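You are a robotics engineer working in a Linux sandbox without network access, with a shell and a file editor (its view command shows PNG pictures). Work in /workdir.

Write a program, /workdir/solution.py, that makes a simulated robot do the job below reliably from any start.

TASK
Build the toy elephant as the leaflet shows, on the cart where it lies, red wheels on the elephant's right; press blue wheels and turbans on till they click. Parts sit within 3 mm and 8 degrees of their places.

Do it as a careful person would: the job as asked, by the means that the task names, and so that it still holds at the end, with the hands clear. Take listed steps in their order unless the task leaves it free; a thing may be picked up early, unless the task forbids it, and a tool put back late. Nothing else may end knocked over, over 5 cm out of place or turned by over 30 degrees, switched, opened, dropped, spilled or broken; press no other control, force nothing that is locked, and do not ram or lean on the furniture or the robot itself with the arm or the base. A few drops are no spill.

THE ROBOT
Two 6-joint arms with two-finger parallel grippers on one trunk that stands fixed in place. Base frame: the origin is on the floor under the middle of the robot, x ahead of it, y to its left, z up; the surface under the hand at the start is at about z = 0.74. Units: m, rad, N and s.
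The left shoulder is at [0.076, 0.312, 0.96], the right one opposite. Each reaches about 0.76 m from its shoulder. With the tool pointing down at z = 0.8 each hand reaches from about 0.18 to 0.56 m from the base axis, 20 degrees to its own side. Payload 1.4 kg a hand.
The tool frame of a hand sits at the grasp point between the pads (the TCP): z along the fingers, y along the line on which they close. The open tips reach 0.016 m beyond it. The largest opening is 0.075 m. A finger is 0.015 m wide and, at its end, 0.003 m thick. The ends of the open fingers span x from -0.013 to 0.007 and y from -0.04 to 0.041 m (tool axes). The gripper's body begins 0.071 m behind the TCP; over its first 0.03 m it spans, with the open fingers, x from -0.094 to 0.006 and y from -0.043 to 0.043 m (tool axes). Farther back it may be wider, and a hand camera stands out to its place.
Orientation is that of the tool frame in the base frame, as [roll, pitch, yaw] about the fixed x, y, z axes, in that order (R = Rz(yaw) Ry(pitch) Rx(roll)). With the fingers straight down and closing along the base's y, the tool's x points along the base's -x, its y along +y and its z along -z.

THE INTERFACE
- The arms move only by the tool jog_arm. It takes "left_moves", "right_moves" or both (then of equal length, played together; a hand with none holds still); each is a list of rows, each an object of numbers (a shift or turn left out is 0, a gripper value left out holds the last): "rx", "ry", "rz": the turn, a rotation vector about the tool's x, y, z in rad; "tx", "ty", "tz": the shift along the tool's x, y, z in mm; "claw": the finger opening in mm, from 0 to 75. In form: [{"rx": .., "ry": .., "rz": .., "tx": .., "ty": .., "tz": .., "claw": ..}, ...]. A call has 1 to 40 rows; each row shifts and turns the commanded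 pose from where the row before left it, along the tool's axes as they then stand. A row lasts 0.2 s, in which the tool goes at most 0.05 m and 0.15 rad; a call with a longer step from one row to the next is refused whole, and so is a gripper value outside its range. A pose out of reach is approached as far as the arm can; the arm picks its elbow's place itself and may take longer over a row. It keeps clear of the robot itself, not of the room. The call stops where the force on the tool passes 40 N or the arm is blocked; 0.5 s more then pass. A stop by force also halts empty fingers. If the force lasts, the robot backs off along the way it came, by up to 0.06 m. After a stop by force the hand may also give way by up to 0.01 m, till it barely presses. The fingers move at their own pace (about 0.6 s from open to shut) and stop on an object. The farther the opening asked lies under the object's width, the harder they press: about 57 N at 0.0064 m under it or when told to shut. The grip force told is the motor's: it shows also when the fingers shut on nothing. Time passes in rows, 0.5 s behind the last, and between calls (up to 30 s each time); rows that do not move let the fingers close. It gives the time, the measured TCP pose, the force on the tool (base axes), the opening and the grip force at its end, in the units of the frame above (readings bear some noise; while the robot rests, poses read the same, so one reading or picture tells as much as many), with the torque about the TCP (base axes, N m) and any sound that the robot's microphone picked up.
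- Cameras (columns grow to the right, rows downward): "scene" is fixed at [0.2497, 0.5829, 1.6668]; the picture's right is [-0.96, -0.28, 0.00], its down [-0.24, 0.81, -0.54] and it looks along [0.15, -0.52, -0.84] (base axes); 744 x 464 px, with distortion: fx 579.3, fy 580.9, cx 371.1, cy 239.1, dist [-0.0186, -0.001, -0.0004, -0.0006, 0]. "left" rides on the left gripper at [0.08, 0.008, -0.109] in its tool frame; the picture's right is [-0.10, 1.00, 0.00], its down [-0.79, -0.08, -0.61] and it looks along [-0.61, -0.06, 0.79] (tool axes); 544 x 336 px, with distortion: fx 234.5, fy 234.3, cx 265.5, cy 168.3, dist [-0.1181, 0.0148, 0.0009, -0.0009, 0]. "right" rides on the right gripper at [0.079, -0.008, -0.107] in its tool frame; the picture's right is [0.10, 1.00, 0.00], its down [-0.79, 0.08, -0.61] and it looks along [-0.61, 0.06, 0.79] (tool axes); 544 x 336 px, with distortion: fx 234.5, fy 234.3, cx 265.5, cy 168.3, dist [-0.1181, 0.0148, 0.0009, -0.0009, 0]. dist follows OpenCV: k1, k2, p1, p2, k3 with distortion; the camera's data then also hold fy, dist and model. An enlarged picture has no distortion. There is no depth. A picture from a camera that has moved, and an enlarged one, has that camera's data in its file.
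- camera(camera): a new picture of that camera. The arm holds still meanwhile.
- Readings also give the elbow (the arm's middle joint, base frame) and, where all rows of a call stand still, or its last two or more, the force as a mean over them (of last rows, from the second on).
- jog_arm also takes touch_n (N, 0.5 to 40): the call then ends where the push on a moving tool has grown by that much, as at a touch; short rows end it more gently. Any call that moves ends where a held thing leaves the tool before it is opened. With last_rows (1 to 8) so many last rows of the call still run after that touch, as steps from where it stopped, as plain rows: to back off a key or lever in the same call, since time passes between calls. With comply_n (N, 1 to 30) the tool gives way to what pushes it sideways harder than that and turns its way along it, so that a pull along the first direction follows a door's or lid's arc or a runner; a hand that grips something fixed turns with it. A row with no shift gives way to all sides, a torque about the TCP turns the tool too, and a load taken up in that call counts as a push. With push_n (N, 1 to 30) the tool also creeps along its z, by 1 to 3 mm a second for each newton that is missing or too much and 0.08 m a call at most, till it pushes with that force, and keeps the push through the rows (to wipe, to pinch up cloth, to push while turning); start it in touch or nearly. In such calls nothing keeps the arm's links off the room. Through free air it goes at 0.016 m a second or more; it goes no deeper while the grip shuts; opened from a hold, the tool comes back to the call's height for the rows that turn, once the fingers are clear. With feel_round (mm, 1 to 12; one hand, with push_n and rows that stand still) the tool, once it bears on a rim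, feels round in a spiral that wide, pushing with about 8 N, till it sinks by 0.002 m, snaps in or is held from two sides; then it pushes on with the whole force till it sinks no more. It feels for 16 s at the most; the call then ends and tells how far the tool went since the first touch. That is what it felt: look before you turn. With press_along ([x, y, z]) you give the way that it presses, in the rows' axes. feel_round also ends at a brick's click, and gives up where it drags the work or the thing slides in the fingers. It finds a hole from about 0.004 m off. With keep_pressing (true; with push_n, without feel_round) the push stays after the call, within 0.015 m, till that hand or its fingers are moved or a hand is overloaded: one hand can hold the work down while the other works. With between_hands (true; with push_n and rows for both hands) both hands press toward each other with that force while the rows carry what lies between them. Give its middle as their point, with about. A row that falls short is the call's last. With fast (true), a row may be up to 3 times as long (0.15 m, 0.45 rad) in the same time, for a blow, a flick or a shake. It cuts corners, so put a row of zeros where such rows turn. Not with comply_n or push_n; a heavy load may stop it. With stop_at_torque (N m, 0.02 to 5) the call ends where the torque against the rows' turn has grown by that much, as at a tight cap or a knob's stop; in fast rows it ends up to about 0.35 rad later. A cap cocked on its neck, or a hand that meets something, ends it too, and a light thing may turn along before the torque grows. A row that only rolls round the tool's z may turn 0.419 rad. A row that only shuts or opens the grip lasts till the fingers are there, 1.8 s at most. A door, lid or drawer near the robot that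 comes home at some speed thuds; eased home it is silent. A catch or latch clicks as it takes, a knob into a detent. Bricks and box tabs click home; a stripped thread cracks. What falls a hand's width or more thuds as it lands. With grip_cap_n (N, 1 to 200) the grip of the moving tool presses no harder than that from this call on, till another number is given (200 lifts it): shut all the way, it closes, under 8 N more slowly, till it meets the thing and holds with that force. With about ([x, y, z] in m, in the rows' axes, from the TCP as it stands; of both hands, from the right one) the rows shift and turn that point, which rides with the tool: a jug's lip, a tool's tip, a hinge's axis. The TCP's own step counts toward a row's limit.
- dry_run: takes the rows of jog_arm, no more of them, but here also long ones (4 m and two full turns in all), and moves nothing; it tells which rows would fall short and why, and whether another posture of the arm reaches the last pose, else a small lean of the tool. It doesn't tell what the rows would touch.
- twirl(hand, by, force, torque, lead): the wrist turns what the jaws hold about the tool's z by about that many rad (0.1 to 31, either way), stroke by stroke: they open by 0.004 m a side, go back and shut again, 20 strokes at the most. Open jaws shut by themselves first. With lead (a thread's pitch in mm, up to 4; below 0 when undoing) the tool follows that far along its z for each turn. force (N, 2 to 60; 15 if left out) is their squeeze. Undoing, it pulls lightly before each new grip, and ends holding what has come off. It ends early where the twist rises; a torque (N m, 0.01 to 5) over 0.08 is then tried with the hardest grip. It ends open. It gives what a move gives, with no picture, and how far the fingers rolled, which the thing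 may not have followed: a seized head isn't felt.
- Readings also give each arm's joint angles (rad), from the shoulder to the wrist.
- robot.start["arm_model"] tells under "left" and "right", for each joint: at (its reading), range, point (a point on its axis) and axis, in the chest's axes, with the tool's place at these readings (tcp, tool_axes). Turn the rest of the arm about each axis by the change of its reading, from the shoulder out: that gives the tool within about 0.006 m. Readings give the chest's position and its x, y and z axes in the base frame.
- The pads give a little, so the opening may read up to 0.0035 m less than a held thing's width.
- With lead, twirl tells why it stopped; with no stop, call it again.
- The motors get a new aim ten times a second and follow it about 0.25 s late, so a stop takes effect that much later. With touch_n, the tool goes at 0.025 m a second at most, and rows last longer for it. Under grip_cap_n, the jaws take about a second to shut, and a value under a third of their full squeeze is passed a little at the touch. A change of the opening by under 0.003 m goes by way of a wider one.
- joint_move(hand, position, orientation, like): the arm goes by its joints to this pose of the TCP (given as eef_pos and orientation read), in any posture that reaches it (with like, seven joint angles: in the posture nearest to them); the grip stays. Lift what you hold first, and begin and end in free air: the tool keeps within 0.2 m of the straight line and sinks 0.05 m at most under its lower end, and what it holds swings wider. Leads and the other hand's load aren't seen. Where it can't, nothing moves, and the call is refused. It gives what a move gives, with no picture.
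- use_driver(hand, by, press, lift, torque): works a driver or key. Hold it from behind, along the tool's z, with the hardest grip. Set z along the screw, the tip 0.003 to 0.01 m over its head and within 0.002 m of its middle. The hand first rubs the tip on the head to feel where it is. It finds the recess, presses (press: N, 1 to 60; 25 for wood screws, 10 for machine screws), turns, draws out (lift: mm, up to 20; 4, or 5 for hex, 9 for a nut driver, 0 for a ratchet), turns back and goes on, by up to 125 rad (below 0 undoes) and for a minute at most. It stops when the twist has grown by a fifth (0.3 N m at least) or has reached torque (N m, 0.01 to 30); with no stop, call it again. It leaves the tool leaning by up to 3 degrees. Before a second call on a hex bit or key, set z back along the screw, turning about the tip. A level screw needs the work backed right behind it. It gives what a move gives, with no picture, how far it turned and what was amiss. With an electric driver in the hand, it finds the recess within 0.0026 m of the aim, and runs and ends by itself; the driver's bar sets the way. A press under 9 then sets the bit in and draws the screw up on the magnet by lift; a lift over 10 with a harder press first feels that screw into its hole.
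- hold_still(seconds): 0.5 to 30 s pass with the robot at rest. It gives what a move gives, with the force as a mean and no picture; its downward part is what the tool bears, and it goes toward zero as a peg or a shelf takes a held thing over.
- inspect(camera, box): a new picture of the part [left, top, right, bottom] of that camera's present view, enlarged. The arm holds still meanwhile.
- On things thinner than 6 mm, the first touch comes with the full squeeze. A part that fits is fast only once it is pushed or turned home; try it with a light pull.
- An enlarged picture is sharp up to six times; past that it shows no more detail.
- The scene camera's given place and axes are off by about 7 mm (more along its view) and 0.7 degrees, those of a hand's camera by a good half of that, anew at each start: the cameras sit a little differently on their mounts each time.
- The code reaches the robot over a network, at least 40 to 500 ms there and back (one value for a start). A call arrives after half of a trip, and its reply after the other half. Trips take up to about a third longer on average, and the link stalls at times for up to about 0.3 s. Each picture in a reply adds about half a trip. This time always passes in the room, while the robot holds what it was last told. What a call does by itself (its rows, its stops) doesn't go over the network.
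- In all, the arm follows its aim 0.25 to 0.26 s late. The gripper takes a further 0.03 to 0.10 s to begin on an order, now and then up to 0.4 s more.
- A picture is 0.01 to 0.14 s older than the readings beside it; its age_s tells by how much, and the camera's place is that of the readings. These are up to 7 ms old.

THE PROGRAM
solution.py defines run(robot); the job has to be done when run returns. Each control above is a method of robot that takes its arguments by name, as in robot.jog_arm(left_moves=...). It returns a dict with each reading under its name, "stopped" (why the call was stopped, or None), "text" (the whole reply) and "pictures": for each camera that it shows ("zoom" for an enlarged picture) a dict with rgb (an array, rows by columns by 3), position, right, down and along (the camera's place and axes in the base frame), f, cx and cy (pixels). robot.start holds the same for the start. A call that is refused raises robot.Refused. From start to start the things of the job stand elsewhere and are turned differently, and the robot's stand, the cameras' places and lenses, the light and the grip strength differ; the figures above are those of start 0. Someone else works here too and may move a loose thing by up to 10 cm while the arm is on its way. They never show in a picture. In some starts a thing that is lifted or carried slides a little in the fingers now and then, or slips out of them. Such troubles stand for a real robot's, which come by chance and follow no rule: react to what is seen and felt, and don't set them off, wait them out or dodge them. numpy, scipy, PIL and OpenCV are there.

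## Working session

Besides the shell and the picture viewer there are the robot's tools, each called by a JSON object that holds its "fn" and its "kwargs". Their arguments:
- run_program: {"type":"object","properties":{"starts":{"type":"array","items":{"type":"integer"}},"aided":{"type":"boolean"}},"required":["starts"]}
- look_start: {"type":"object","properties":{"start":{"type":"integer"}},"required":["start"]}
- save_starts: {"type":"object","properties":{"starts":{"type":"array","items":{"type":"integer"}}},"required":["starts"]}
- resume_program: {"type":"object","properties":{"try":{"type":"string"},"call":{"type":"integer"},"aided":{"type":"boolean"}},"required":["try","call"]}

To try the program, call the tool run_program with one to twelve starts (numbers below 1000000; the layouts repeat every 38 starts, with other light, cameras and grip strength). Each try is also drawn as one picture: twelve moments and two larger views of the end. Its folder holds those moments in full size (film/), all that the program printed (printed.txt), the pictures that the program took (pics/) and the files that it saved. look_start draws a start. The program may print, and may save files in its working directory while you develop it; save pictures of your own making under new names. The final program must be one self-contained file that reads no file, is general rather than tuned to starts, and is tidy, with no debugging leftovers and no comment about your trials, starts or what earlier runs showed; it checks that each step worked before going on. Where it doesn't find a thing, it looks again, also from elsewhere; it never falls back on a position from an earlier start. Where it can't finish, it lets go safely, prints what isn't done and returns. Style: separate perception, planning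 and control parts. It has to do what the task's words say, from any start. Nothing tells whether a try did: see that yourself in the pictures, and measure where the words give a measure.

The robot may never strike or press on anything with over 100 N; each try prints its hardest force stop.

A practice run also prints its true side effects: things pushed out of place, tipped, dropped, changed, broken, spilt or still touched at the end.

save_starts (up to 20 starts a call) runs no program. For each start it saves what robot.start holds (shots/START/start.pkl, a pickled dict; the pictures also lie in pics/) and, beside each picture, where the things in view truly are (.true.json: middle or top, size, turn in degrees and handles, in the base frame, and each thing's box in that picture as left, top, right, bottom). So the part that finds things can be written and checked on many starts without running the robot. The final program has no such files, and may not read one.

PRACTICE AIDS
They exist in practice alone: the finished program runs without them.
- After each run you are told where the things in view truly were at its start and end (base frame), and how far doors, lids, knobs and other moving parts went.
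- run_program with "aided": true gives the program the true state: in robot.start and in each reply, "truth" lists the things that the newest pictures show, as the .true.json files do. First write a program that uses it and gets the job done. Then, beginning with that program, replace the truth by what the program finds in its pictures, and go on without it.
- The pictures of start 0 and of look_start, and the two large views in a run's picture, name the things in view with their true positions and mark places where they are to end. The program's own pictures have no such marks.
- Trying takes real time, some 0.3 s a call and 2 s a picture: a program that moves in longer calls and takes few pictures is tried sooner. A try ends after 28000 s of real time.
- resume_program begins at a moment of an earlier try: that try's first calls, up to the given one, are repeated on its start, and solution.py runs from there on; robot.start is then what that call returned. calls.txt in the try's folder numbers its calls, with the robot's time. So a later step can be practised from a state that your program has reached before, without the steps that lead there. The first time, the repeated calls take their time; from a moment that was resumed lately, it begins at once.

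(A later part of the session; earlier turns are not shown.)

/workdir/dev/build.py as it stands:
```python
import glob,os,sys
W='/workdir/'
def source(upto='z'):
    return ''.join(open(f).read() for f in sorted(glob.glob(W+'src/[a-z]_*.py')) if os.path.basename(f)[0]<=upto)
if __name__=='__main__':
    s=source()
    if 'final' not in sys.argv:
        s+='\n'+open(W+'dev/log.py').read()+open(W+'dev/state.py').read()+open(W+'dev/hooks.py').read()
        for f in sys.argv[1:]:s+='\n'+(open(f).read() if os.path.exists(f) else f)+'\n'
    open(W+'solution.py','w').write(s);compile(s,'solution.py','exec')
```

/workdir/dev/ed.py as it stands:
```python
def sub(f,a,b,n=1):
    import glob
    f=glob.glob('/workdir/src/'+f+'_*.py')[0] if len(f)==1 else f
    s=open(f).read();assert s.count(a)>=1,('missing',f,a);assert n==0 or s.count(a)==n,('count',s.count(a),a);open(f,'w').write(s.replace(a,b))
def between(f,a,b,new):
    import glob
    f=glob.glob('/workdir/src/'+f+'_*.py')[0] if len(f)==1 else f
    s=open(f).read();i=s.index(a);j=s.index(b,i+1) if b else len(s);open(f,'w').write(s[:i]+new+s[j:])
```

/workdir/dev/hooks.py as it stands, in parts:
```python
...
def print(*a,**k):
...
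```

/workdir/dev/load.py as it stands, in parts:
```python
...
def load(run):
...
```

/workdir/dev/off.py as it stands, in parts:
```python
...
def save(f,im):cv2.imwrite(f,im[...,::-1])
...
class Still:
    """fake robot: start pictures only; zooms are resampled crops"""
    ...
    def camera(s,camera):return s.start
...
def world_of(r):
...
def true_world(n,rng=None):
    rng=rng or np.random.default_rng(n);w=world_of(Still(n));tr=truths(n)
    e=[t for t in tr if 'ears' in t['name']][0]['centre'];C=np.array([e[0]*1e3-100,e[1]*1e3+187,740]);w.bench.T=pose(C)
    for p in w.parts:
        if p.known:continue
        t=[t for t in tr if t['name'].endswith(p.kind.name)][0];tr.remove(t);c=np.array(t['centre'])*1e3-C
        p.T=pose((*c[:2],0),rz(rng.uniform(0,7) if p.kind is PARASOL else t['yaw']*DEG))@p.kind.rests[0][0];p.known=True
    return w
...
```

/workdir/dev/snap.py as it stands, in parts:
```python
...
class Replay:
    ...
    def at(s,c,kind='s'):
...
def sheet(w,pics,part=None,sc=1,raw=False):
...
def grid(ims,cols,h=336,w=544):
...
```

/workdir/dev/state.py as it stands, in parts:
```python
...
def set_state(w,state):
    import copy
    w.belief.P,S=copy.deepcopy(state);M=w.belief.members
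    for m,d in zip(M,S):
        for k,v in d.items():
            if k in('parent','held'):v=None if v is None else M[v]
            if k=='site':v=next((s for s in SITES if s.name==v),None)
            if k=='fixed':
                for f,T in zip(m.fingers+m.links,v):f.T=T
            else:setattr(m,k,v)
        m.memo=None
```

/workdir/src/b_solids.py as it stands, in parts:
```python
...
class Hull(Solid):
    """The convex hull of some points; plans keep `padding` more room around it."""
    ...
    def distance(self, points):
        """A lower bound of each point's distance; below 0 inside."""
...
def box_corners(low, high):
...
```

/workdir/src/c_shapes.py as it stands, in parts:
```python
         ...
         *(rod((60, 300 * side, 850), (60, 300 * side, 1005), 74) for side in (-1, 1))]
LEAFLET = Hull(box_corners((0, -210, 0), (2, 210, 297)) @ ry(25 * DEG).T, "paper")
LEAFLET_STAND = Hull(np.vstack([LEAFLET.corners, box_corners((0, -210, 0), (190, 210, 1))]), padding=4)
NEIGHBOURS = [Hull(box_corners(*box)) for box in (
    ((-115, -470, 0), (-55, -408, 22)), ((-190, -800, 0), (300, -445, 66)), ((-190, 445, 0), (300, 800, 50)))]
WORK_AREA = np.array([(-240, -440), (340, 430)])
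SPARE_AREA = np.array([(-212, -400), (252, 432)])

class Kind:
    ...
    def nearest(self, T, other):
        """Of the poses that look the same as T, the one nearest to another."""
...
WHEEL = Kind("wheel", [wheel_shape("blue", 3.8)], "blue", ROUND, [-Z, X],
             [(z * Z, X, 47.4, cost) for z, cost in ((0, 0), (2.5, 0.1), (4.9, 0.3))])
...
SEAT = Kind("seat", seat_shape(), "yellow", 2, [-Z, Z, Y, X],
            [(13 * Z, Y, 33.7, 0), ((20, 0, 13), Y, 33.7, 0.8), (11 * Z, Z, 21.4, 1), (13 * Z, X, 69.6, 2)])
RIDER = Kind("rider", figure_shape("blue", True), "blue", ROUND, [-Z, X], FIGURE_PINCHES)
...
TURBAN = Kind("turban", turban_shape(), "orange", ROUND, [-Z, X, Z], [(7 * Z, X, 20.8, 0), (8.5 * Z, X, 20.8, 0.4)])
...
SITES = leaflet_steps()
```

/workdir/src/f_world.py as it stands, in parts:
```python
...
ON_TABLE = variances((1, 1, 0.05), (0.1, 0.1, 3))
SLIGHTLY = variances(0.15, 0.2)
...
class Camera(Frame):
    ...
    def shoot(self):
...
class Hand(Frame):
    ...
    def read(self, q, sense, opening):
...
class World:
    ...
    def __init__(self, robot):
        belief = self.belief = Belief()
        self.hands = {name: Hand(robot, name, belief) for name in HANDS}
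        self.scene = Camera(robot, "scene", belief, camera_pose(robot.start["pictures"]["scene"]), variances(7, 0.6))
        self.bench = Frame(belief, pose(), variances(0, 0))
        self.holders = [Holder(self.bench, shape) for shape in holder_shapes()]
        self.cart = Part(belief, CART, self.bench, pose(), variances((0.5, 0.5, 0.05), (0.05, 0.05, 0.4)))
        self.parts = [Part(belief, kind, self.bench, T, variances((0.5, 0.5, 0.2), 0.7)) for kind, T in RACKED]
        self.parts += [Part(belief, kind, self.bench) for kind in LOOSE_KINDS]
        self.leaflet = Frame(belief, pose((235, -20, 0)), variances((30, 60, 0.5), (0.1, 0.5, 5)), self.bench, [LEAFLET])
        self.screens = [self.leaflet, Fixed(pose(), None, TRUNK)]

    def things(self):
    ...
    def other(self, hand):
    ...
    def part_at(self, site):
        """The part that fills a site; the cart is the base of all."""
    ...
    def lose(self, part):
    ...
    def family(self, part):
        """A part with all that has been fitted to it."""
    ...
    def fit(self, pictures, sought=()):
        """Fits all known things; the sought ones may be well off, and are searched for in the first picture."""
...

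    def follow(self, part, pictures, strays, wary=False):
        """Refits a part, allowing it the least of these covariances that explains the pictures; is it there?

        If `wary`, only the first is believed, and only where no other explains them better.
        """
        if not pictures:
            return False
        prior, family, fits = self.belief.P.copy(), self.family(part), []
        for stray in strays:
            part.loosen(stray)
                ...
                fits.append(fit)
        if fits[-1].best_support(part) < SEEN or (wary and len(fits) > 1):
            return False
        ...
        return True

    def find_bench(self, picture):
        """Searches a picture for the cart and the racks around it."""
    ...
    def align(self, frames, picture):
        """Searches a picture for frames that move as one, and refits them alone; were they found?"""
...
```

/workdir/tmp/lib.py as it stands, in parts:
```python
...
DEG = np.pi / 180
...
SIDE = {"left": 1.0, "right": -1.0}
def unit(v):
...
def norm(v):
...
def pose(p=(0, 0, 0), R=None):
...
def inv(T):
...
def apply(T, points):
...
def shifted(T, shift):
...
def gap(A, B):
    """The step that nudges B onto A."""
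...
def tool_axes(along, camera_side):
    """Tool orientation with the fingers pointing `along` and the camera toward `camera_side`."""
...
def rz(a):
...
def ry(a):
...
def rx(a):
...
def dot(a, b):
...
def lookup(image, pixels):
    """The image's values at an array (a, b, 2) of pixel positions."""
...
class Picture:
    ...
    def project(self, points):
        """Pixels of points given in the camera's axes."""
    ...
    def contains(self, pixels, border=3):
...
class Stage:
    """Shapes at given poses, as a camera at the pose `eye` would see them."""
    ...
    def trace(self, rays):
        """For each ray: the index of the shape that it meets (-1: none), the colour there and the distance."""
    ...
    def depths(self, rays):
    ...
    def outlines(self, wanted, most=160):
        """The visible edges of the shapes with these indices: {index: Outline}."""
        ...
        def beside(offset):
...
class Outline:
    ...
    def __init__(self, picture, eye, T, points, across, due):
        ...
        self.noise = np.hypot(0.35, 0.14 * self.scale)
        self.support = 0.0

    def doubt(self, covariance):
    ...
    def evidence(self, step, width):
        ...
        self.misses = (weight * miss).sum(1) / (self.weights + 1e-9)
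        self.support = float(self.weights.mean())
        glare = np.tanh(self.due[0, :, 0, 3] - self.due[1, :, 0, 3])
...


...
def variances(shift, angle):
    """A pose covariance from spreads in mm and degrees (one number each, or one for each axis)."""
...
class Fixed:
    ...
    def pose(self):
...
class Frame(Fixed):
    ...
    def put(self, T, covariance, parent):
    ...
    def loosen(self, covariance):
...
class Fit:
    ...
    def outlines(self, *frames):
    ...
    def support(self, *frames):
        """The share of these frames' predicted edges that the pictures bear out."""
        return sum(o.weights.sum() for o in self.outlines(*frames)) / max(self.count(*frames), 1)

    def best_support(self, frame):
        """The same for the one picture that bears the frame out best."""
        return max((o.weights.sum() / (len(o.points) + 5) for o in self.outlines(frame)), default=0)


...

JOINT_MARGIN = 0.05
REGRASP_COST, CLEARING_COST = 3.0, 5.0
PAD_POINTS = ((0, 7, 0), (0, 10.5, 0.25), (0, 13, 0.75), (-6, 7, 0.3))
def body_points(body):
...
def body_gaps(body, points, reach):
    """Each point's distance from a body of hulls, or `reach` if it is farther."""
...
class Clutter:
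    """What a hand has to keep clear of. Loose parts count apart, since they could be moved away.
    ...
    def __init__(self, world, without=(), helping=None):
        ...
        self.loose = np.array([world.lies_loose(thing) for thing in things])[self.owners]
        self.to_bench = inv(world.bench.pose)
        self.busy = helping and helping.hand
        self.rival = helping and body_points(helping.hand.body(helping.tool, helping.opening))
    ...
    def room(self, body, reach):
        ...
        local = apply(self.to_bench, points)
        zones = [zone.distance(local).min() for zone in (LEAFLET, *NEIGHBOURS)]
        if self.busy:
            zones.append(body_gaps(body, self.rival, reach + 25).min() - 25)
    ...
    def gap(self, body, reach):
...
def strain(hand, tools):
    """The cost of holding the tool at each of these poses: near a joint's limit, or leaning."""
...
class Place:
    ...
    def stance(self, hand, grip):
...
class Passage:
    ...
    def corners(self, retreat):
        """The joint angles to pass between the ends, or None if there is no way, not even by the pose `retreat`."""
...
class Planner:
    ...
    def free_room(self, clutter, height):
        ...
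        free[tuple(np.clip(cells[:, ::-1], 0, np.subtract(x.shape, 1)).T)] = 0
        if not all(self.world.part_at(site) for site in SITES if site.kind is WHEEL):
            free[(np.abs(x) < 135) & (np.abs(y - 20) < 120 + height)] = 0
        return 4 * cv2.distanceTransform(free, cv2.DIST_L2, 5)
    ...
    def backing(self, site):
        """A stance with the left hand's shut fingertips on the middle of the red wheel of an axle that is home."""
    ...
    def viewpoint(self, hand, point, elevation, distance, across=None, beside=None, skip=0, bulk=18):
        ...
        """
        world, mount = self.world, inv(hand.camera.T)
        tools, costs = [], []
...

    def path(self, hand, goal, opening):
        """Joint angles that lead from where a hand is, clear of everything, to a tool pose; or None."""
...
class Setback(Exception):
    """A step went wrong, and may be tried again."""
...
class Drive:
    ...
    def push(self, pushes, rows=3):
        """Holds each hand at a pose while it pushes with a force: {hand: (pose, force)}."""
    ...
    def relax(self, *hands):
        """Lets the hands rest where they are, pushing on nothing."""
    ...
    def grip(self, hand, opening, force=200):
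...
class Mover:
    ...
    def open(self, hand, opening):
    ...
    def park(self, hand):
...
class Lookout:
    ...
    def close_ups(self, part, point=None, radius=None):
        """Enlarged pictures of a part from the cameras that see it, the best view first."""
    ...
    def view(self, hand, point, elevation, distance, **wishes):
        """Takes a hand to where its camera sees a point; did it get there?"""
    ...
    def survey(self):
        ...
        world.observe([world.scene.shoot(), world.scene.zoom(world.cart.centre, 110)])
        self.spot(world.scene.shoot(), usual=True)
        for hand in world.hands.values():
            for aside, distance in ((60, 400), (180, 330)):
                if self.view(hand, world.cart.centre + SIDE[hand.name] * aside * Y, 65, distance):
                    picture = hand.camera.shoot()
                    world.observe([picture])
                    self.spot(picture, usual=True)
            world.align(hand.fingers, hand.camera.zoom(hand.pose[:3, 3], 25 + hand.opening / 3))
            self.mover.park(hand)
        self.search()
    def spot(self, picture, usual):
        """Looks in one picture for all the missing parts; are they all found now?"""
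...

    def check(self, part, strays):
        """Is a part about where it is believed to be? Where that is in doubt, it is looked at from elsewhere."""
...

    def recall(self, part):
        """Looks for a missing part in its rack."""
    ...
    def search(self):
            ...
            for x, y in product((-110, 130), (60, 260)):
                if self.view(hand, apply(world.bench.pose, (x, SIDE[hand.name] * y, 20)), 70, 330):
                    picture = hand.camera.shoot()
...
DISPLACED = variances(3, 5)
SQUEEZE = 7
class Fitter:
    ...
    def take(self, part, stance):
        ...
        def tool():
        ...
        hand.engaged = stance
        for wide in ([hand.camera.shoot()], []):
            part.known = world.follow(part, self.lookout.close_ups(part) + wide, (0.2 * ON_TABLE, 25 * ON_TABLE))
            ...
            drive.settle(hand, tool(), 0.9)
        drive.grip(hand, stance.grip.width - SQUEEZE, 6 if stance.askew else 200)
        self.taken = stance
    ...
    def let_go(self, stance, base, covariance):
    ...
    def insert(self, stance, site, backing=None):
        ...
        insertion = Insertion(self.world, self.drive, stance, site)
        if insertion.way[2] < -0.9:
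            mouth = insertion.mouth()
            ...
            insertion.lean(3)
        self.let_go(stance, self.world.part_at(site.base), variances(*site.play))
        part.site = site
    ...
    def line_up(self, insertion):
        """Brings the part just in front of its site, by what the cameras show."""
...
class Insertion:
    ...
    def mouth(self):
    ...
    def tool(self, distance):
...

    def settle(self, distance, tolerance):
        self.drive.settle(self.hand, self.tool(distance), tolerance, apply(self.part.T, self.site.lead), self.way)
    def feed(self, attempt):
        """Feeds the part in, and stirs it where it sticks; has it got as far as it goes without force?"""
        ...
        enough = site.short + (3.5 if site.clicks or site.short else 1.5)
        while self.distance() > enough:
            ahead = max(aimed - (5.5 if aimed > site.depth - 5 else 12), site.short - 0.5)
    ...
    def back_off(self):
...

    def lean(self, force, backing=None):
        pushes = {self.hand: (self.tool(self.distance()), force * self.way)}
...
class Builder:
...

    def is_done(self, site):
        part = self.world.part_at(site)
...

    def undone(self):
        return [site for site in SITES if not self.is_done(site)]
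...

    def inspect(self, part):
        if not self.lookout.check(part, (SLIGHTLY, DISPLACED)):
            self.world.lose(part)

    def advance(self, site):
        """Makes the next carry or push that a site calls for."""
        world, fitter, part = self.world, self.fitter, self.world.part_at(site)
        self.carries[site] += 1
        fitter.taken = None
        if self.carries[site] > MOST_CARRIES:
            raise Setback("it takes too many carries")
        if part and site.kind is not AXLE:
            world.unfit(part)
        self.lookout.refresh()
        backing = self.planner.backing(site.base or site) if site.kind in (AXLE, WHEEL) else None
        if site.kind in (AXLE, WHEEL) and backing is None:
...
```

View /workdir/tmp/v.png

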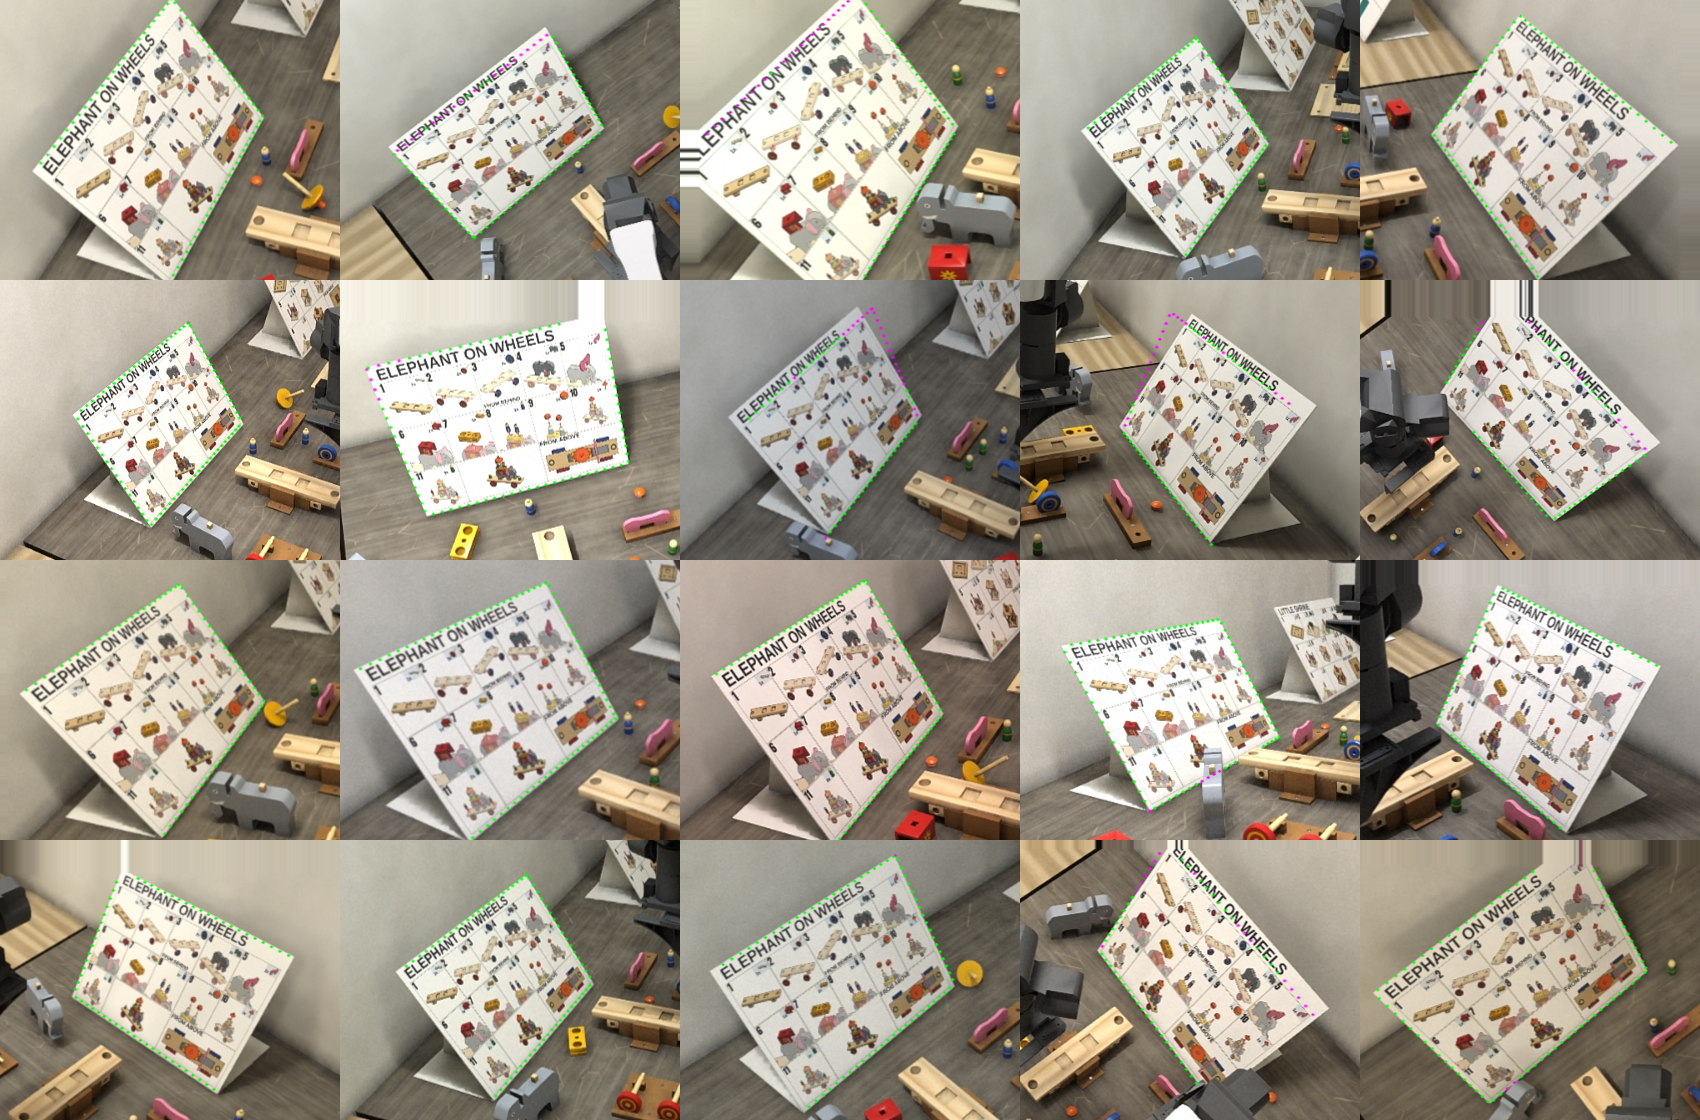

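```bash
cd /workdir && cat > tmp/e.py <<'EOF'
from ed import *
sub('c','@ ry(25 * DEG).T, "paper")','@ ry(30 * DEG).T + 11 * Z, "paper")')
sub('c','box_corners((0, -210, 0), (190, 210, 1))','box_corners((-6, -210, 0), (190, 210, 1))')
sub('f','pose((235, -20, 0)), variances((30, 60, 0.5), (0.1, 0.5, 5))','pose((220, -10, 0)), variances((25, 60, 1), (0, 0.3, 5))')
sub('g','''        self.to_bench = inv(world.bench.pose)
''','''        self.to_bench, self.to_leaflet = inv(world.bench.pose), inv(world.leaflet.pose)
''')
sub('g','''        zones = [zone.distance(local).min() for zone in (LEAFLET, *NEIGHBOURS)]
''','''        zones = [zone.distance(local).min() for zone in NEIGHBOURS]
        zones.append(LEAFLET_STAND.distance(apply(self.to_leaflet, points)).min() - LEAFLET_STAND.padding)
''')
sub('g','''        if not all(self.world.part_at(site) for site in SITES if site.kind is WHEEL):
''','''        floor = apply(clutter.to_leaflet @ self.world.bench.pose, np.c_[x.ravel(), y.ravel(), np.ones(x.size)])
        free[LEAFLET_STAND.distance(floor).reshape(x.shape) < 15] = 0
        if not all(self.world.part_at(site) for site in SITES if site.kind is WHEEL):
''')
sub('i','''        self.spot(world.scene.shoot(), usual=True)
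        for hand''','''        picture = world.scene.shoot()
        self.spot(picture, usual=True)
        placed = world.align([world.leaflet], picture)
        for hand''')
sub('i','''                    self.spot(picture, usual=True)
            world.align(hand''','''                    self.spot(picture, usual=True)
                    placed = placed or world.align([world.leaflet], picture)
            world.align(hand''')
EOF
PYTHONPATH=dev python tmp/e.py; cd dev; python t27.py; cat > t28.py <<'EOF'
from off import *
ims=[];out={}
for n in range(20):
    w=world_of(Still(n));pic=w.scene.first;w.find_bench(pic);w.align([w.leaflet],pic);out[n]=w.leaflet.T
    ys=np.arange(700,-700,-3.);xs=np.arange(400,-300,-3.)
    P=xs[:,None,None]*X+ys[None,:,None]*Y
    px=pic.project(apply(inv(pic.mount.pose)@w.bench.pose,P.reshape(-1,3))).reshape(len(xs),len(ys),2)
    im=(np.clip(lookup(pic.rgb,px),0,255)*pic.contains(px,0)[...,None]).astype(np.uint8).copy()
    f=lambda p:(int((700-p[1])/3),int((400-p[0])/3))
    for z in NEIGHBOURS:cv2.rectangle(im,f(z.corners.min(0)),f(z.corners.max(0)),(255,0,0))
    cv2.rectangle(im,f(SPARE_AREA[0]),f(SPARE_AREA[1]),(0,255,0))
    cv2.putText(im,f'{n} {w.bench.T[:2,3].round()}',(3,14),0,.5,(255,255,0),1);ims.append(im)
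save('/workdir/tmp/v.png',np.vstack([np.hstack(ims[i:i+4]) for i in range(0,20,4)]));pickle.dump(out,open('/workdir/dev/leaflets.pkl','wb'))
EOF
python t28.py; sed -i "s#w.bench.T=pose(C)\$#w.bench.T=pose(C);w.leaflet.T=pickle.load(open('/workdir/dev/leaflets.pkl','rb'))[n]#" off.py
```

```text
0 True 0.91 68 [219.56 -60.54   0.78] [ 0.    0.23 -2.71]
1 True 0.93 79 [232.75  50.87  -0.02] [0.   0.38 2.96]
2 True 0.89 74 [201.79  93.11   1.38] [0.   0.17 1.23]
3 True 0.9 63 [222.38 -53.67   0.99] [ 0.    0.09 -7.37]
4 True 0.89 64 [234.61 -44.83   1.02] [0.   0.09 3.01]
5 True 0.91 79 [222.36  27.14   0.55] [ 0.    0.25 -1.24]
6 True 0.85 77 [250.53  14.52  -0.04] [0.   0.57 0.58]
7 True 0.9 63 [232.85 -21.57   0.8 ] [0.   0.16 3.11]
8 True 0.92 62 [ 216.35 -116.54    0.64] [0.   0.12 0.88]
9 True 0.93 62 [223.14 -63.51   0.24] [0.   0.37 1.82]
10 True 0.91 64 [241.79  35.91   1.32] [0.   0.04 0.58]
11 True 0.9 70 [228.84 -29.57   0.8 ] [ 0.    0.02 -0.35]
12 True 0.92 73 [202.68 -59.77   1.13] [0.   0.03 1.56]
13 True 0.86 75 [183.14  -9.64  -1.  ] [ 0.   -0.17 -2.15]
14 True 0.91 64 [177.68 -31.74   0.66] [ 0.   -0.03 -7.22]
15 True 0.9 59 [225.21   1.31   0.7 ] [0.   0.12 0.77]
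16 True 0.9 63 [204.11  89.8    0.81] [ 0.    0.11 -4.15]
17 True 0.91 67 [227.62 -19.8    0.67] [0.   0.16 4.84]
18 True 0.91 55 [184.53 -35.77   0.55] [ 0.    0.28 -5.82]
19 True 0.91 75 [228.93 -33.05  -0.01] [0.   0.35 5.12]
```

View /workdir/tmp/v.png

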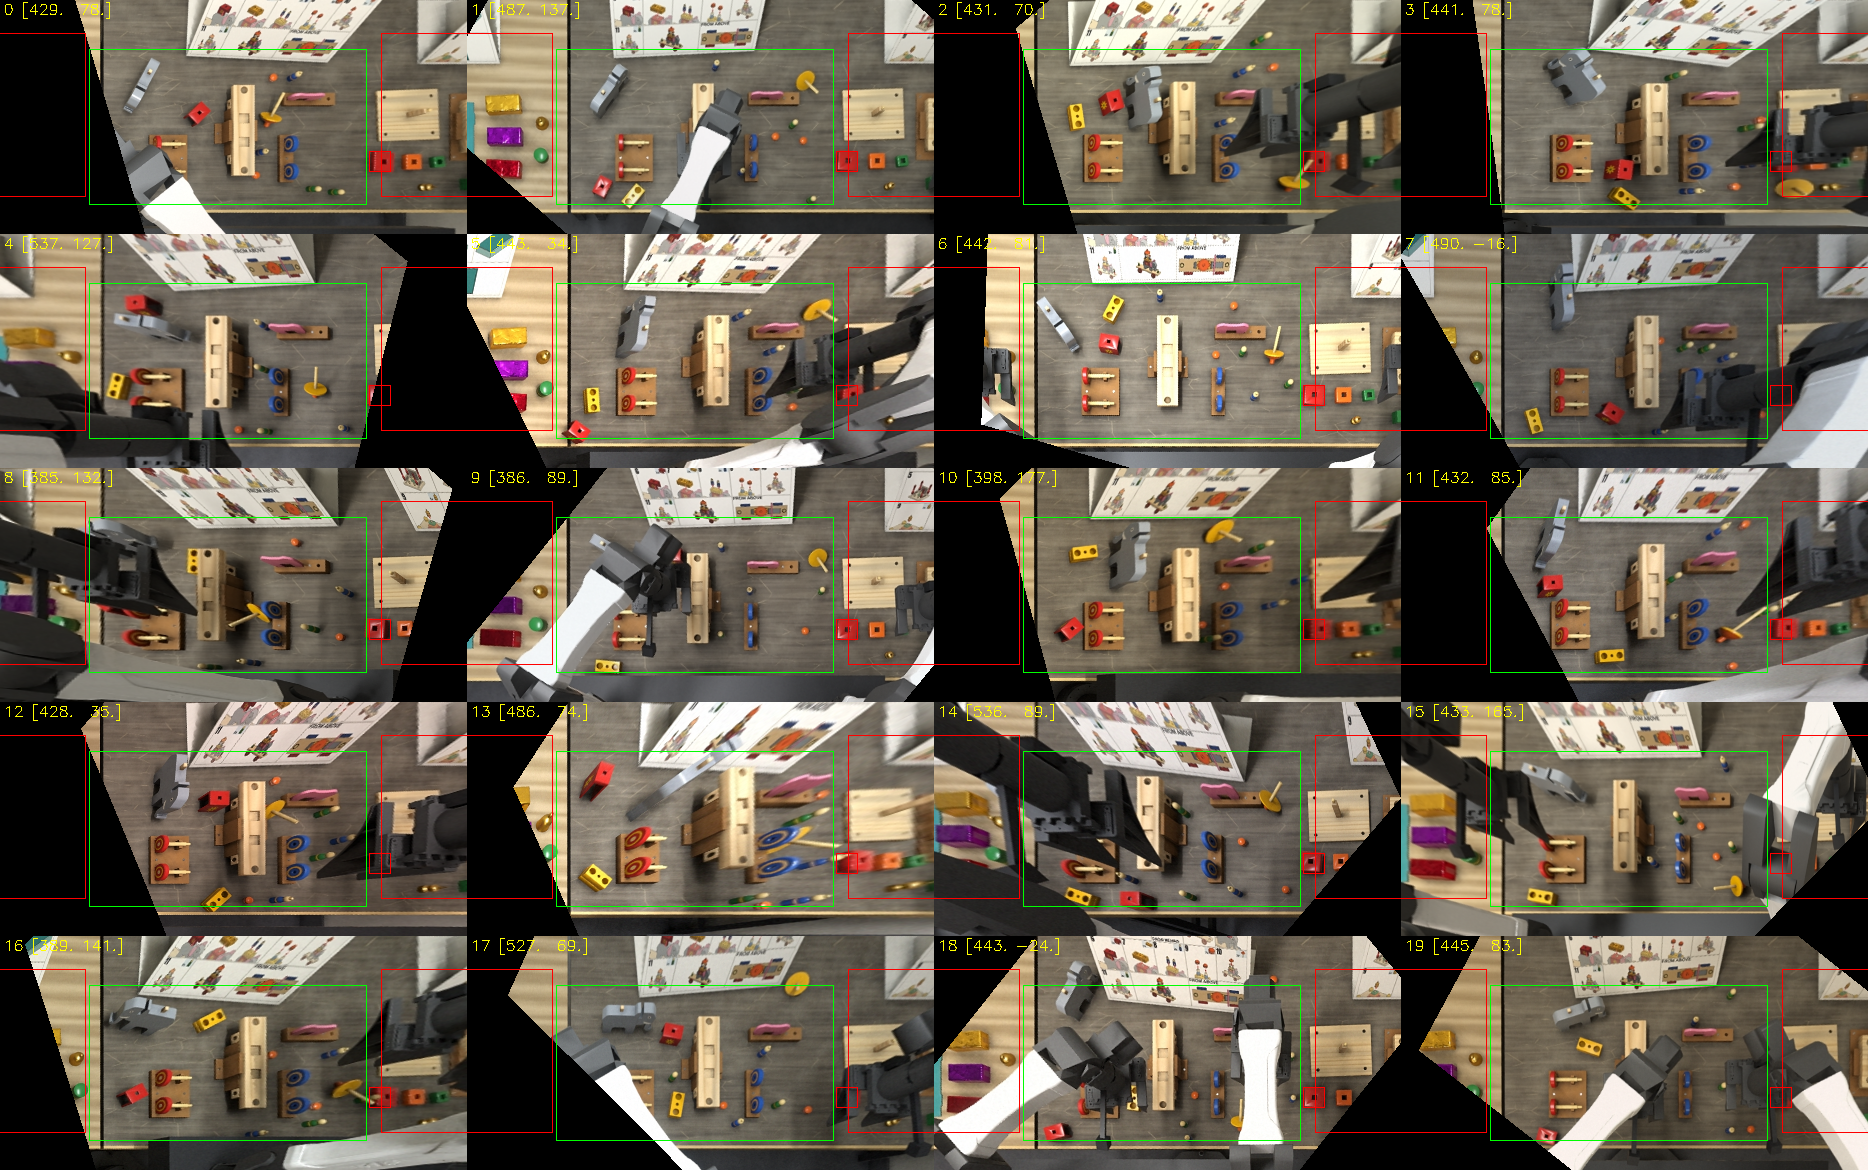

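```bash
cd /workdir && cat > tmp/e.py <<'EOF'
from ed import *
sub('c','''WORK_AREA =''','''NEIGHBOURS += [Hull(LEAFLET_STAND.corners + (195, 700 * side, 0)) for side in (-1, 1)]
WORK_AREA =''')
sub('c','(252, 432)','(252, 402)')
# 5 support weighted by contrast
sub('d','''        self.support = 0.0
''','''        contrast = dot(due[0, :, 0] - due[1, :, 0], due[0, :, 0] - due[1, :, 0])
        self.clarity, self.support = contrast / (contrast + 3), 0.0
''')
sub('d','float(self.weights.mean())','float(np.average(self.weights, weights=self.clarity))')
sub('e','sum(o.weights.sum() for o in','sum(o.support * len(o.points) for o in')
sub('e','(o.weights.sum() / (len(o.points) + 5) for','(o.support / (1 + 5 / len(o.points)) for')
between('f','    def follow(','        if not pictures:','''    def follow(self, part, pictures, strays):
        """Refits a part, allowing it the least of these covariances that explains the pictures; is it there?"""
''')
sub('f',' or (wary and len(fits) > 1)','')
between('i','    def check(','    def recall(','''    def views(self, part):
        """Yields pictures of a part: from where the cameras are, and then from one place after another."""
        world = self.world
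        yield self.close_ups(part)
        hands = sorted(world.hands.values(), key=lambda hand: norm(hand.kinematics.base - part.centre))
        for skip, hand in product(range(2), hands):
            self.mover.park(world.other(hand))
            if self.view(hand, part.centre, 45, 200 + part.kind.radius, skip=skip, bulk=part.kind.radius):
                yield self.close_ups(part) + [hand.camera.shoot()]

''')
between('k','    def is_done(','    def undone(','''    def misfit(self, site):
        """How far a site's part is from its place, as a share of what is allowed."""
        part = self.world.part_at(site)
        if part is None:
            return np.inf
        goal = part.kind.nearest(self.world.goal(site), part.pose)
        return max(norm(part.centre - apply(goal, part.kind.centre)) / 3, norm(gap(part.pose, goal)[3:]) / (8 * DEG))

    def is_done(self, site):
        return self.misfit(site) < min(0.75 + 0.08 * self.setbacks[site], 1)

''')
between('k','    def inspect(','    def advance(','''    def inspect(self, part):
        """Looks at a fitted part till it is seen in its place, or thrice out of it."""
        site, before, sightings = part.site, part.T, []
        for pictures in self.lookout.views(part):
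            part.put(before, variances(*site.play), part.parent)
            if self.world.follow(part, pictures, (SLIGHTLY, DISPLACED)):
                if self.misfit(site) < 0.5 or (sightings and self.is_done(site)) or len(sightings) == 2:
                    return
                sightings.append(part.T)
        if sightings:
            part.T = sightings[-1]
        else:
            self.world.lose(part)

''')
# viewpoints
between('g','        world, mount = self.world, inv(hand.camera.T)','    def path(','''        world, other, tools, costs = self.world, self.world.other(hand), [], []
        screens = [(frame.shape, frame.pose) for frame in (*world.things(), *world.screens, other, *other.fingers, *other.links)]
        for azimuth, raised in product(np.arange(0, 360, 20) * DEG, (0, 15, -15)):
            out = rz(azimuth) @ ry(-(elevation + raised) * DEG) @ X
            if Stage(None, pose(point + distance * out), screens).depths(-out[None])[0] < distance - bulk:
                continue
            cost = abs(raised) / 30 + (0 if across is None else 3 * (out @ across) ** 2)
            for farther, roll, nod in product((0, 60, 140), np.arange(0, 360, 45) * DEG, (-21, -8, 6)):
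                tools.append(pose(point + (distance + farther) * out, tool_axes(-out, Z + 0.01 * X) @ rz(roll) @ rx(nod * DEG)))
                costs.append(cost + farther / 150 + nod / 80)
        tools = np.reshape(tools, (-1, 4, 4)) @ inv(hand.camera.T)
        costs = np.array(costs) + 0.3 * strain(hand, tools)
        clutter, passed = Clutter(world, [hand.held]), []
        rival = np.vstack([body_points(other.body(T, other.opening, laden=True))
                           for T in (other.pose, *(beside.tools() if beside else ()))])
        for i in np.argsort(costs)[:np.isfinite(costs).sum()][:600]:
            sight, body = unit(point - apply(tools[i], hand.camera.T[:3, 3])), hand.body(tools[i], hand.opening)
            if any(sight @ earlier > 0.85 for earlier in passed):
                continue
            if clutter.gap(body, 25) >= 25 and body_gaps(body, rival, 55).min() >= 55:
                if len(passed) == skip:
                    return tools[i]
                passed.append(sight)
        return None

''')
sub('i','''world.cart.centre + SIDE[hand.name] * aside * Y, 65, distance):''','''world.cart.centre + SIDE[hand.name] * aside * Y, 65, distance, bulk=WIDE):''')
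sub('i',''', 70, 330):''',''', 70, 330, bulk=WIDE):''')
sub('g','''cost + farther / 150 + nod / 80)''','''cost + farther / 150 + abs(nod + (21 if bulk < WIDE else 8)) / 80)''')
sub('g','''JOINT_MARGIN = 0.05
''','''JOINT_MARGIN, WIDE = 0.05, 150
''')
# take without a view
between('j','        for wide in ([hand.camera.shoot()], []):','        drive.grip(hand, stance.grip.width - SQUEEZE, 6','''        for shares in ((1, 0.55), ()):
            if pictures := self.lookout.close_ups(part):
                pictures += [hand.camera.shoot()] if shares else []
                part.known = world.follow(part, pictures, (0.2 * ON_TABLE, 25 * ON_TABLE))
            if not part.known or norm(gap(tool(), stance.tool) * [1, 1, 1, 40, 40, 40]) > 4:
                raise Setback(f"the {part.kind.name} isn't where it was")
            for share in shares:
                drive.settle(hand, shifted(tool(), share * stance.lead_out), 1.2, loose=unit(stance.lead_out))
            drive.settle(hand, tool(), 0.9)
''')
# insertion
between('j','        if insertion.way[2] < -0.9:','        self.let_go(stance, self.world.part_at','''        downward, mouth = insertion.way[2] < -0.9, insertion.mouth()
        for attempt in range(5):
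            if downward and attempt % 2 == 0:
                self.lookout.view(self.world.other(hand), mouth, 33, 220, beside=stance, skip=attempt // 2,
                                  across=unit(hand.camera.pose[:3, 3] - mouth), bulk=10 + 0.6 * site.kind.radius)
            self.line_up(insertion)
            if insertion.feed(attempt) and (not site.clicks or insertion.press(backing, attempt)):
                break
            insertion.back_off()
        else:
            raise Setback(f"the {site.name} doesn't go home")
        if downward:
            insertion.straighten()
''')
sub('j','        while self.distance() > enough:','        while self.distance() > enough and not self.clicked():')
sub('j','''                    return False
            elif''','''                    return self.clicked()
            elif''')
sub('j','''    def settle(self, distance, tolerance):''','''    def clicked(self):
        return self.site.clicks and self.drive.clicks > self.clicks

    def settle(self, distance, tolerance):''')
between('j','    def lean(self','','''    def lean(self, force, backing):
        pushes = {self.hand: (self.tool(self.distance()), force * self.way)}
        if backing:
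            pushes[backing.hand] = (backing.tool, -(force + 1) * self.way)
        self.drive.push(pushes)

    def press(self, backing, attempt):
        """Presses harder and harder, against the other hand if that backs the work; has it clicked?"""
        if backing:
            backing.tool = backing.hand.pose
        for force in np.arange(4, 14 + 1.5 * attempt, 3):
            self.lean(force, backing)
            if self.clicked():
                break
        self.drive.relax(self.hand, *([backing.hand] if backing else []))
        return self.clicked()

    def straighten(self):
        """Leads the part to the middle of its play, and with it the seat, which turns easily on its peg."""
        for seat in (part for part in self.world.parts if part.kind is SEAT and part.site):
            if self.site.kind in (RIDER, TURBAN):
                seat.put(pose(seat.T[:3, 3], SEAT.nearest(seat.site.T, seat.T)[:3, :3]), SLIGHTLY, seat.parent)
        self.settle(self.distance(), 0.6)
''')
EOF
PYTHONPATH=dev python tmp/e.py; cd dev; cat > t29.py <<'EOF'
from snap import *
for run,c in (('022_start8',551),):
    r=Replay(run);w=r.w
    for k in (0,1):
        p,pics,st=r.at(c);p.loosen(st[k]);f=w.fit(pics,w.family(p));print(f.support(p),f.x[p.slots])
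EOF
python t29.py; (time python t18.py 022_start8) 2>&1 | tail -25 & python t13.py 0 1 2 3 4 5 6 7 8 9 10 11 12 13 14 15 16 17 18 19; wait
```

```text
Traceback (most recent call last):
  File "/workdir/dev/t18.py", line 7, in <module>
    part,pics,strays=R.at(c);part.loosen(strays[0]);f=w.fit(pics,[part]);pos=f.best_support(part)
                                                      ~~~~~^^^^^^^^^^^^^
  File "/workdir/tmp/lib.py", line 1342, in fit
    return self.belief.fit(pictures, self.present(), things, searches)
           ~~~~~~~~~~~~~~~^^^^^^^^^^^^^^^^^^^^^^^^^^^^^^^^^^^^^^^^^^^^
  File "/workdir/tmp/lib.py", line 1104, in fit
    hint = self.roughly(picture, present, group, x, P)
  File "/workdir/tmp/lib.py", line 1088, in roughly
    views = self.predict([picture], present, group, x)
  File "/workdir/tmp/lib.py", line 1078, in predict
    placed = [(frame.shape, frame.locate(x)[0]) for frame in present]
                            ~~~~~~~~~~~~^^^
  File "/workdir/tmp/lib.py", line 978, in locate
    T, J, axes = self.mounted(nudged(self.T, x[self.slots]), x)
                              ~~~~~~^^^^^^^^^^^^^^^^^^^^^^^
  File "/workdir/tmp/lib.py", line 77, in nudged
    return pose(T[:3, 3] + step[:3], rot(step[3:]) @ T[:3, :3])
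                ~~~~~~~~~^~~~~~~~~~
ValueError: operands could not be broadcast together with shapes (3,) (0,) 

real	0m0.586s
user	0m0.539s
sys	0m0.040s
0 [433.  80.] 59s clear-sad:l0.0(0,0)> clear-rid:r0.0(0,0)> clear-par:r0.1(11,11)>
1 [483. 130.] 59s rid:l6.9(50,50)>[6s] par:r6.9(21,21)>
2 [433.  80.] 37s clear-ele:l0.0(10,10)>
3 [433.  80.] 45s clear-sad:l0.3(10,10)> par:r6.6(-1,-1)>
4 [533. 130.] 85s clear-tur:l1.2(0,0)> clear-ele:l3.2(30,30)> b0.7whe:r12.9(15,15)>[9s] clear-gua:l0.2(20,20)>[8s] sad:l5.0(40,40)> rid:l5.8(50,50)>[8s]
5 [433.  30.] 58s clear-tur:r2.8(-10,-10)>
6 [433.  80.] 51s par:r6.5(1,1)>
7 [483. -20.] 49s clear-tur:r2.5(20,20)> ele:l6.2(60,60)>
8 [383. 130.] 62s clear-sea:l0.4(0,0)> clear-par:r0.0(-1,-1)> par:r5.9(-1,-1)>
9 [383.  80.] 62s clear-gua:l0.1(0,0)>
Still running in the background as job /tmp/bash_jobs.1000/d6cce3ee4388 (pid 6038).Traceback (most recent call last):
  File "/workdir/dev/t29.py", line 5, in <module>
    p,pics,st=r.at(c);p.loosen(st[k]);f=w.fit(pics,w.family(p));print(f.support(p),f.x[p.slots])
                                        ~~~~~^^^^^^^^^^^^^^^^^^
  File "/workdir/tmp/lib.py", line 1342, in fit
    return self.belief.fit(pictures, self.present(), things, searches)
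           ~~~~~~~~~~~~~~~^^^^^^^^^^^^^^^^^^^^^^^^^^^^^^^^^^^^^^^^^^^^
  File "/workdir/tmp/lib.py", line 1104, in fit
    hint = self.roughly(picture, present, group, x, P)
  File "/workdir/tmp/lib.py", line 1088, in roughly
    views = self.predict([picture], present, group, x)
  File "/workdir/tmp/lib.py", line 1078, in predict
    placed = [(frame.shape, frame.locate(x)[0]) for frame in present]
                            ~~~~~~~~~~~~^^^
  File "/workdir/tmp/lib.py", line 978, in locate
    T, J, axes = self.mounted(nudged(self.T, x[self.slots]), x)
                              ~~~~~~^^^^^^^^^^^^^^^^^^^^^^^
  File "/workdir/tmp/lib.py", line 77, in nudged
    return pose(T[:3, 3] + step[:3], rot(step[3:]) @ T[:3, :3])
                ~~~~~~~~~^~~~~~~~~~
ValueError: operands could not be broadcast together with shapes (3,) (0,) 
```

```bash
cd /workdir/dev && sed -i 's/w.belief.P,S=copy.deepcopy(state);M=w.belief.members/P,S=copy.deepcopy(state);M=w.belief.members;w.belief.P=np.pad(P,(0,len(w.belief.P)-len(P)))/' state.py && python t29.py; grep -h -A1 "snap" ../runs/022_*/trace.txt | grep lean | awk '{print $5}' | sort | uniq -c; (time python t18.py 022_start8) 2>&1 | tail -25; cat /tmp/bash_jobs.1000/d6cce3ee4388/stdout | tail -10
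```

```text
0.855015418617411 [0.1  0.06 0.16 0.   0.   0.  ]
0.8663561710781253 [-0.31  2.08 -0.    0.13  0.02  0.01]
     30 4.0
('turban', False) 10 pos [0. 0. 0. 0.] 0.43 all 0.22 neg [0.04 0.   0.   0.  ]
('axle', False) 20 pos [0.72 0.75 0.76 0.76] 0.82 all 0.86 neg [0.28 0.17 0.13 0.1 ]
('axle', True) 6 pos [0.62 0.72 0.75 0.76] 0.73 all 0.77 neg [0. 0. 0. 0.]
('seat', False) 18 pos [0.35 0.36 0.36 0.56] 0.67 all 0.69 neg [0.28 0.25 0.15 0.14]
('seat', True) 8 pos [0.24 0.6  0.65 0.67] 0.64 all 0.68 neg [0.35 0.31 0.17 0.  ]
('wheel', False) 16 pos [0.65 0.65 0.66 0.66] 0.79 all 0.81 neg [0.35 0.2  0.14 0.14]
('wheel', True) 7 pos [0.83 0.84 0.85 0.85] 0.85 all 0.81 neg [0.24 0.   0.   0.  ]
('elephant', False) 8 pos [0.63 0.63 0.63 0.64] 0.69 all 0.69 neg [0.26 0.18 0.16 0.12]
('elephant', True) 3 pos [0.59 0.65 0.71] 0.65 all 0.67 neg [0.39 0.   0.  ]
('ears', False) 10 pos [0.56 0.6  0.66 0.69] 0.69 all 0.73 neg [0.49 0.44 0.35 0.27]
('ears', True) 4 pos [0.56 0.59 0.64 0.67] 0.62 all 0.67 neg [0.63 0.47 0.   0.  ]
('saddle', False) 6 pos [0.47 0.7  0.71 0.77] 0.71 all 0.73 neg [0.16 0.11 0.09 0.09]
('saddle', True) 3 pos [0.7  0.74 0.8 ] 0.75 all 0.74 neg [0. 0. 0.]
('rider', False) 2 pos [0.   0.82] 0.41 all 0.43 neg [0. 0.]

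real	1m4.162s
user	1m1.602s
sys	0m1.119s
0 [433.  80.] 59s clear-sad:l0.0(0,0)> clear-rid:r0.0(0,0)> clear-par:r0.1(11,11)>
1 [483. 130.] 59s rid:l6.9(50,50)>[6s] par:r6.9(21,21)>
2 [433.  80.] 37s clear-ele:l0.0(10,10)>
3 [433.  80.] 45s clear-sad:l0.3(10,10)> par:r6.6(-1,-1)>
4 [533. 130.] 85s clear-tur:l1.2(0,0)> clear-ele:l3.2(30,30)> b0.7whe:r12.9(15,15)>[9s] clear-gua:l0.2(20,20)>[8s] sad:l5.0(40,40)> rid:l5.8(50,50)>[8s]
5 [433.  30.] 58s clear-tur:r2.8(-10,-10)>
6 [433.  80.] 51s par:r6.5(1,1)>
7 [483. -20.] 49s clear-tur:r2.5(20,20)> ele:l6.2(60,60)>
8 [383. 130.] 62s clear-sea:l0.4(0,0)> clear-par:r0.0(-1,-1)> par:r5.9(-1,-1)>
9 [383.  80.] 62s clear-gua:l0.1(0,0)>
```

```bash
cd /workdir/dev && cat > t30.py <<'EOF'
from snap import *
import re
LF=pickle.load(open('leaflets.pkl','rb'))
for run in sys.argv[1:]:
    R=Replay(run);w=R.w;w.leaflet.T=LF[int(run.split('start')[1])];tr=open(R.dir+'/trace.txt').read()
    for c in R.calls:
        if c>800:break
        part,pics,strays=R.at(c);part.loosen(strays[0]);f=w.fit(pics,[part]);pos=f.best_support(part)
        if pos<.58:print(run,c,f'{pos:.2f}',' '.join(f'{o.picture.mount.name[0]}{o.support:.2f}x{len(o.points)}' for o in f.outlines(part)),'WAS',re.findall(rf'\[{c}\] +follow -> (.*?) err',tr))
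EOF
python t30.py 022_start8 022_start0 022_start10 022_start4 022_start5;  cat /tmp/bash_jobs.1000/d6cce3ee4388/stdout | tail -10
```

```text
022_start8 62 0.00 s0.00x81 WAS ['turban False s0.00x160 / s0.00x160']
022_start8 130 0.00 s0.00x94 WAS ['turban False s0.00x160 / s0.00x160']
022_start8 346 0.57 l0.65x38 WAS ['ears True l0.65x38 s0.00x92 / l0.76x35 s0.00x95']
022_start8 432 0.56 l0.60x68 WAS ['ears False l0.75x67 / l0.80x66']
022_start8 440 0.00 s0.00x114 WAS ['turban False s0.00x160 / s0.00x160']
022_start8 469 0.24 l0.28x39 WAS ['seat True l0.27x39 / l0.65x50']
022_start8 479 0.00 s0.00x111 WAS ['turban False s0.00x160 / s0.00x160']
022_start8 526 0.00  WAS ['rider False l0.00x106 / l0.00x107']
022_start8 554 0.00 s0.00x90 WAS ['turban False s0.00x160 / s0.00x160']
022_start8 565 0.47 l0.41x49 l0.52x46 WAS ['saddle False l0.40x49 l0.50x46 / l0.18x39 l0.20x36']
022_start8 584 0.37 l0.38x160 WAS ['seat False l0.46x160 / l0.47x160']
022_start8 644 0.36 l0.37x160 WAS ['seat False l0.45x160 / l0.46x160']
022_start8 705 0.37 l0.38x160 WAS ['seat False l0.47x160 / l0.48x160']
022_start0 78 0.40 s0.42x141 WAS ['saddle False s0.42x140 / s0.44x140']
022_start0 165 0.00  WAS ['rider False s0.00x110 / ']
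022_start0 166 0.00  WAS ['turban False s0.16x104 / s0.17x104']
022_start0 607 0.00  WAS ['turban False s0.00x100 / s0.00x100']
022_start10 696 0.55 l0.58x89 WAS ['wheel True l0.56x89 / l0.54x96', 'wheel False  / ']
022_start10 778 0.55 l0.58x79 WAS ['guard True l0.60x79 / l0.60x82']
022_start10 783 0.51 l0.54x78 r0.53x85 WAS ['guard True l0.58x78 r0.54x85 / l0.59x79 r0.61x82']
022_start4 251 0.24 s0.25x115 WAS ['seat False s0.20x128 / s0.19x129']
022_start4 257 0.55 r0.50x160 r0.59x79 WAS ['wheel True r0.50x160 r0.59x79 / r0.52x160 r0.63x75']
022_start4 425 0.56 l0.58x160 WAS ['saddle True l0.55x160 / l0.56x160']
022_start4 637 0.00  WAS ['guard True s0.57x83 / s0.55x84']
022_start5 47 0.00  WAS ['guard False s0.03x93 / s0.03x93']
022_start5 423 0.00 s0.00x87 WAS ['guard False s0.00x87 / s0.03x99']
022_start5 425 0.00  WAS ['turban False s0.00x129 / s0.00x129']
022_start5 762 0.40 r0.41x104 l0.42x93 WAS ['parasol True r0.38x104 l0.40x93 s0.00x89 / r0.88x131 l0.81x156 s0.02x154']
3 [433.  80.] 45s clear-sad:l0.3(10,10)> par:r6.6(-1,-1)>
4 [533. 130.] 85s clear-tur:l1.2(0,0)> clear-ele:l3.2(30,30)> b0.7whe:r12.9(15,15)>[9s] clear-gua:l0.2(20,20)>[8s] sad:l5.0(40,40)> rid:l5.8(50,50)>[8s]
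5 [433.  30.] 58s clear-tur:r2.8(-10,-10)>
6 [433.  80.] 51s par:r6.5(1,1)>
7 [483. -20.] 49s clear-tur:r2.5(20,20)> ele:l6.2(60,60)>
8 [383. 130.] 62s clear-sea:l0.4(0,0)> clear-par:r0.0(-1,-1)> par:r5.9(-1,-1)>
9 [383.  80.] 62s clear-gua:l0.1(0,0)>
10 [383. 180.] 94s clear-ele:l0.0(0,0)> clear-ele:r0.0(-0,0)>[38s] gua:r5.1(-10,-10)>[6s]
11 [433.  80.] 60s clear-rid:l0.0(0,0)>
12 [433.  30.] 77s clear-sad:l0.0(10,10)> clear-par:r0.0(-1,-1)>[12s]
```

```bash
cd /workdir/dev && cat > t31.py <<'EOF'
from snap import *
LF=pickle.load(open('leaflets.pkl','rb'));ims=[]
for a in sys.argv[1:]:
    run,c=a.split(':');r=Replay(run);r.w.leaflet.T=LF.get(int(run.split('start')[1])%38,pose())
    p,pics,st=r.at(int(c));r.w.follow(p,pics,st[:1]);ims+=sheet(r.w,pics[:1],None,2,False)
grid(ims,3,372,600)
EOF
python t31.py 022_start8:62 022_start8:584 022_start0:78 022_start4:251 022_start5:423 022_start10:783 022_start4:425 022_start4:257 022_start10:696
```

```text
(no output)
```

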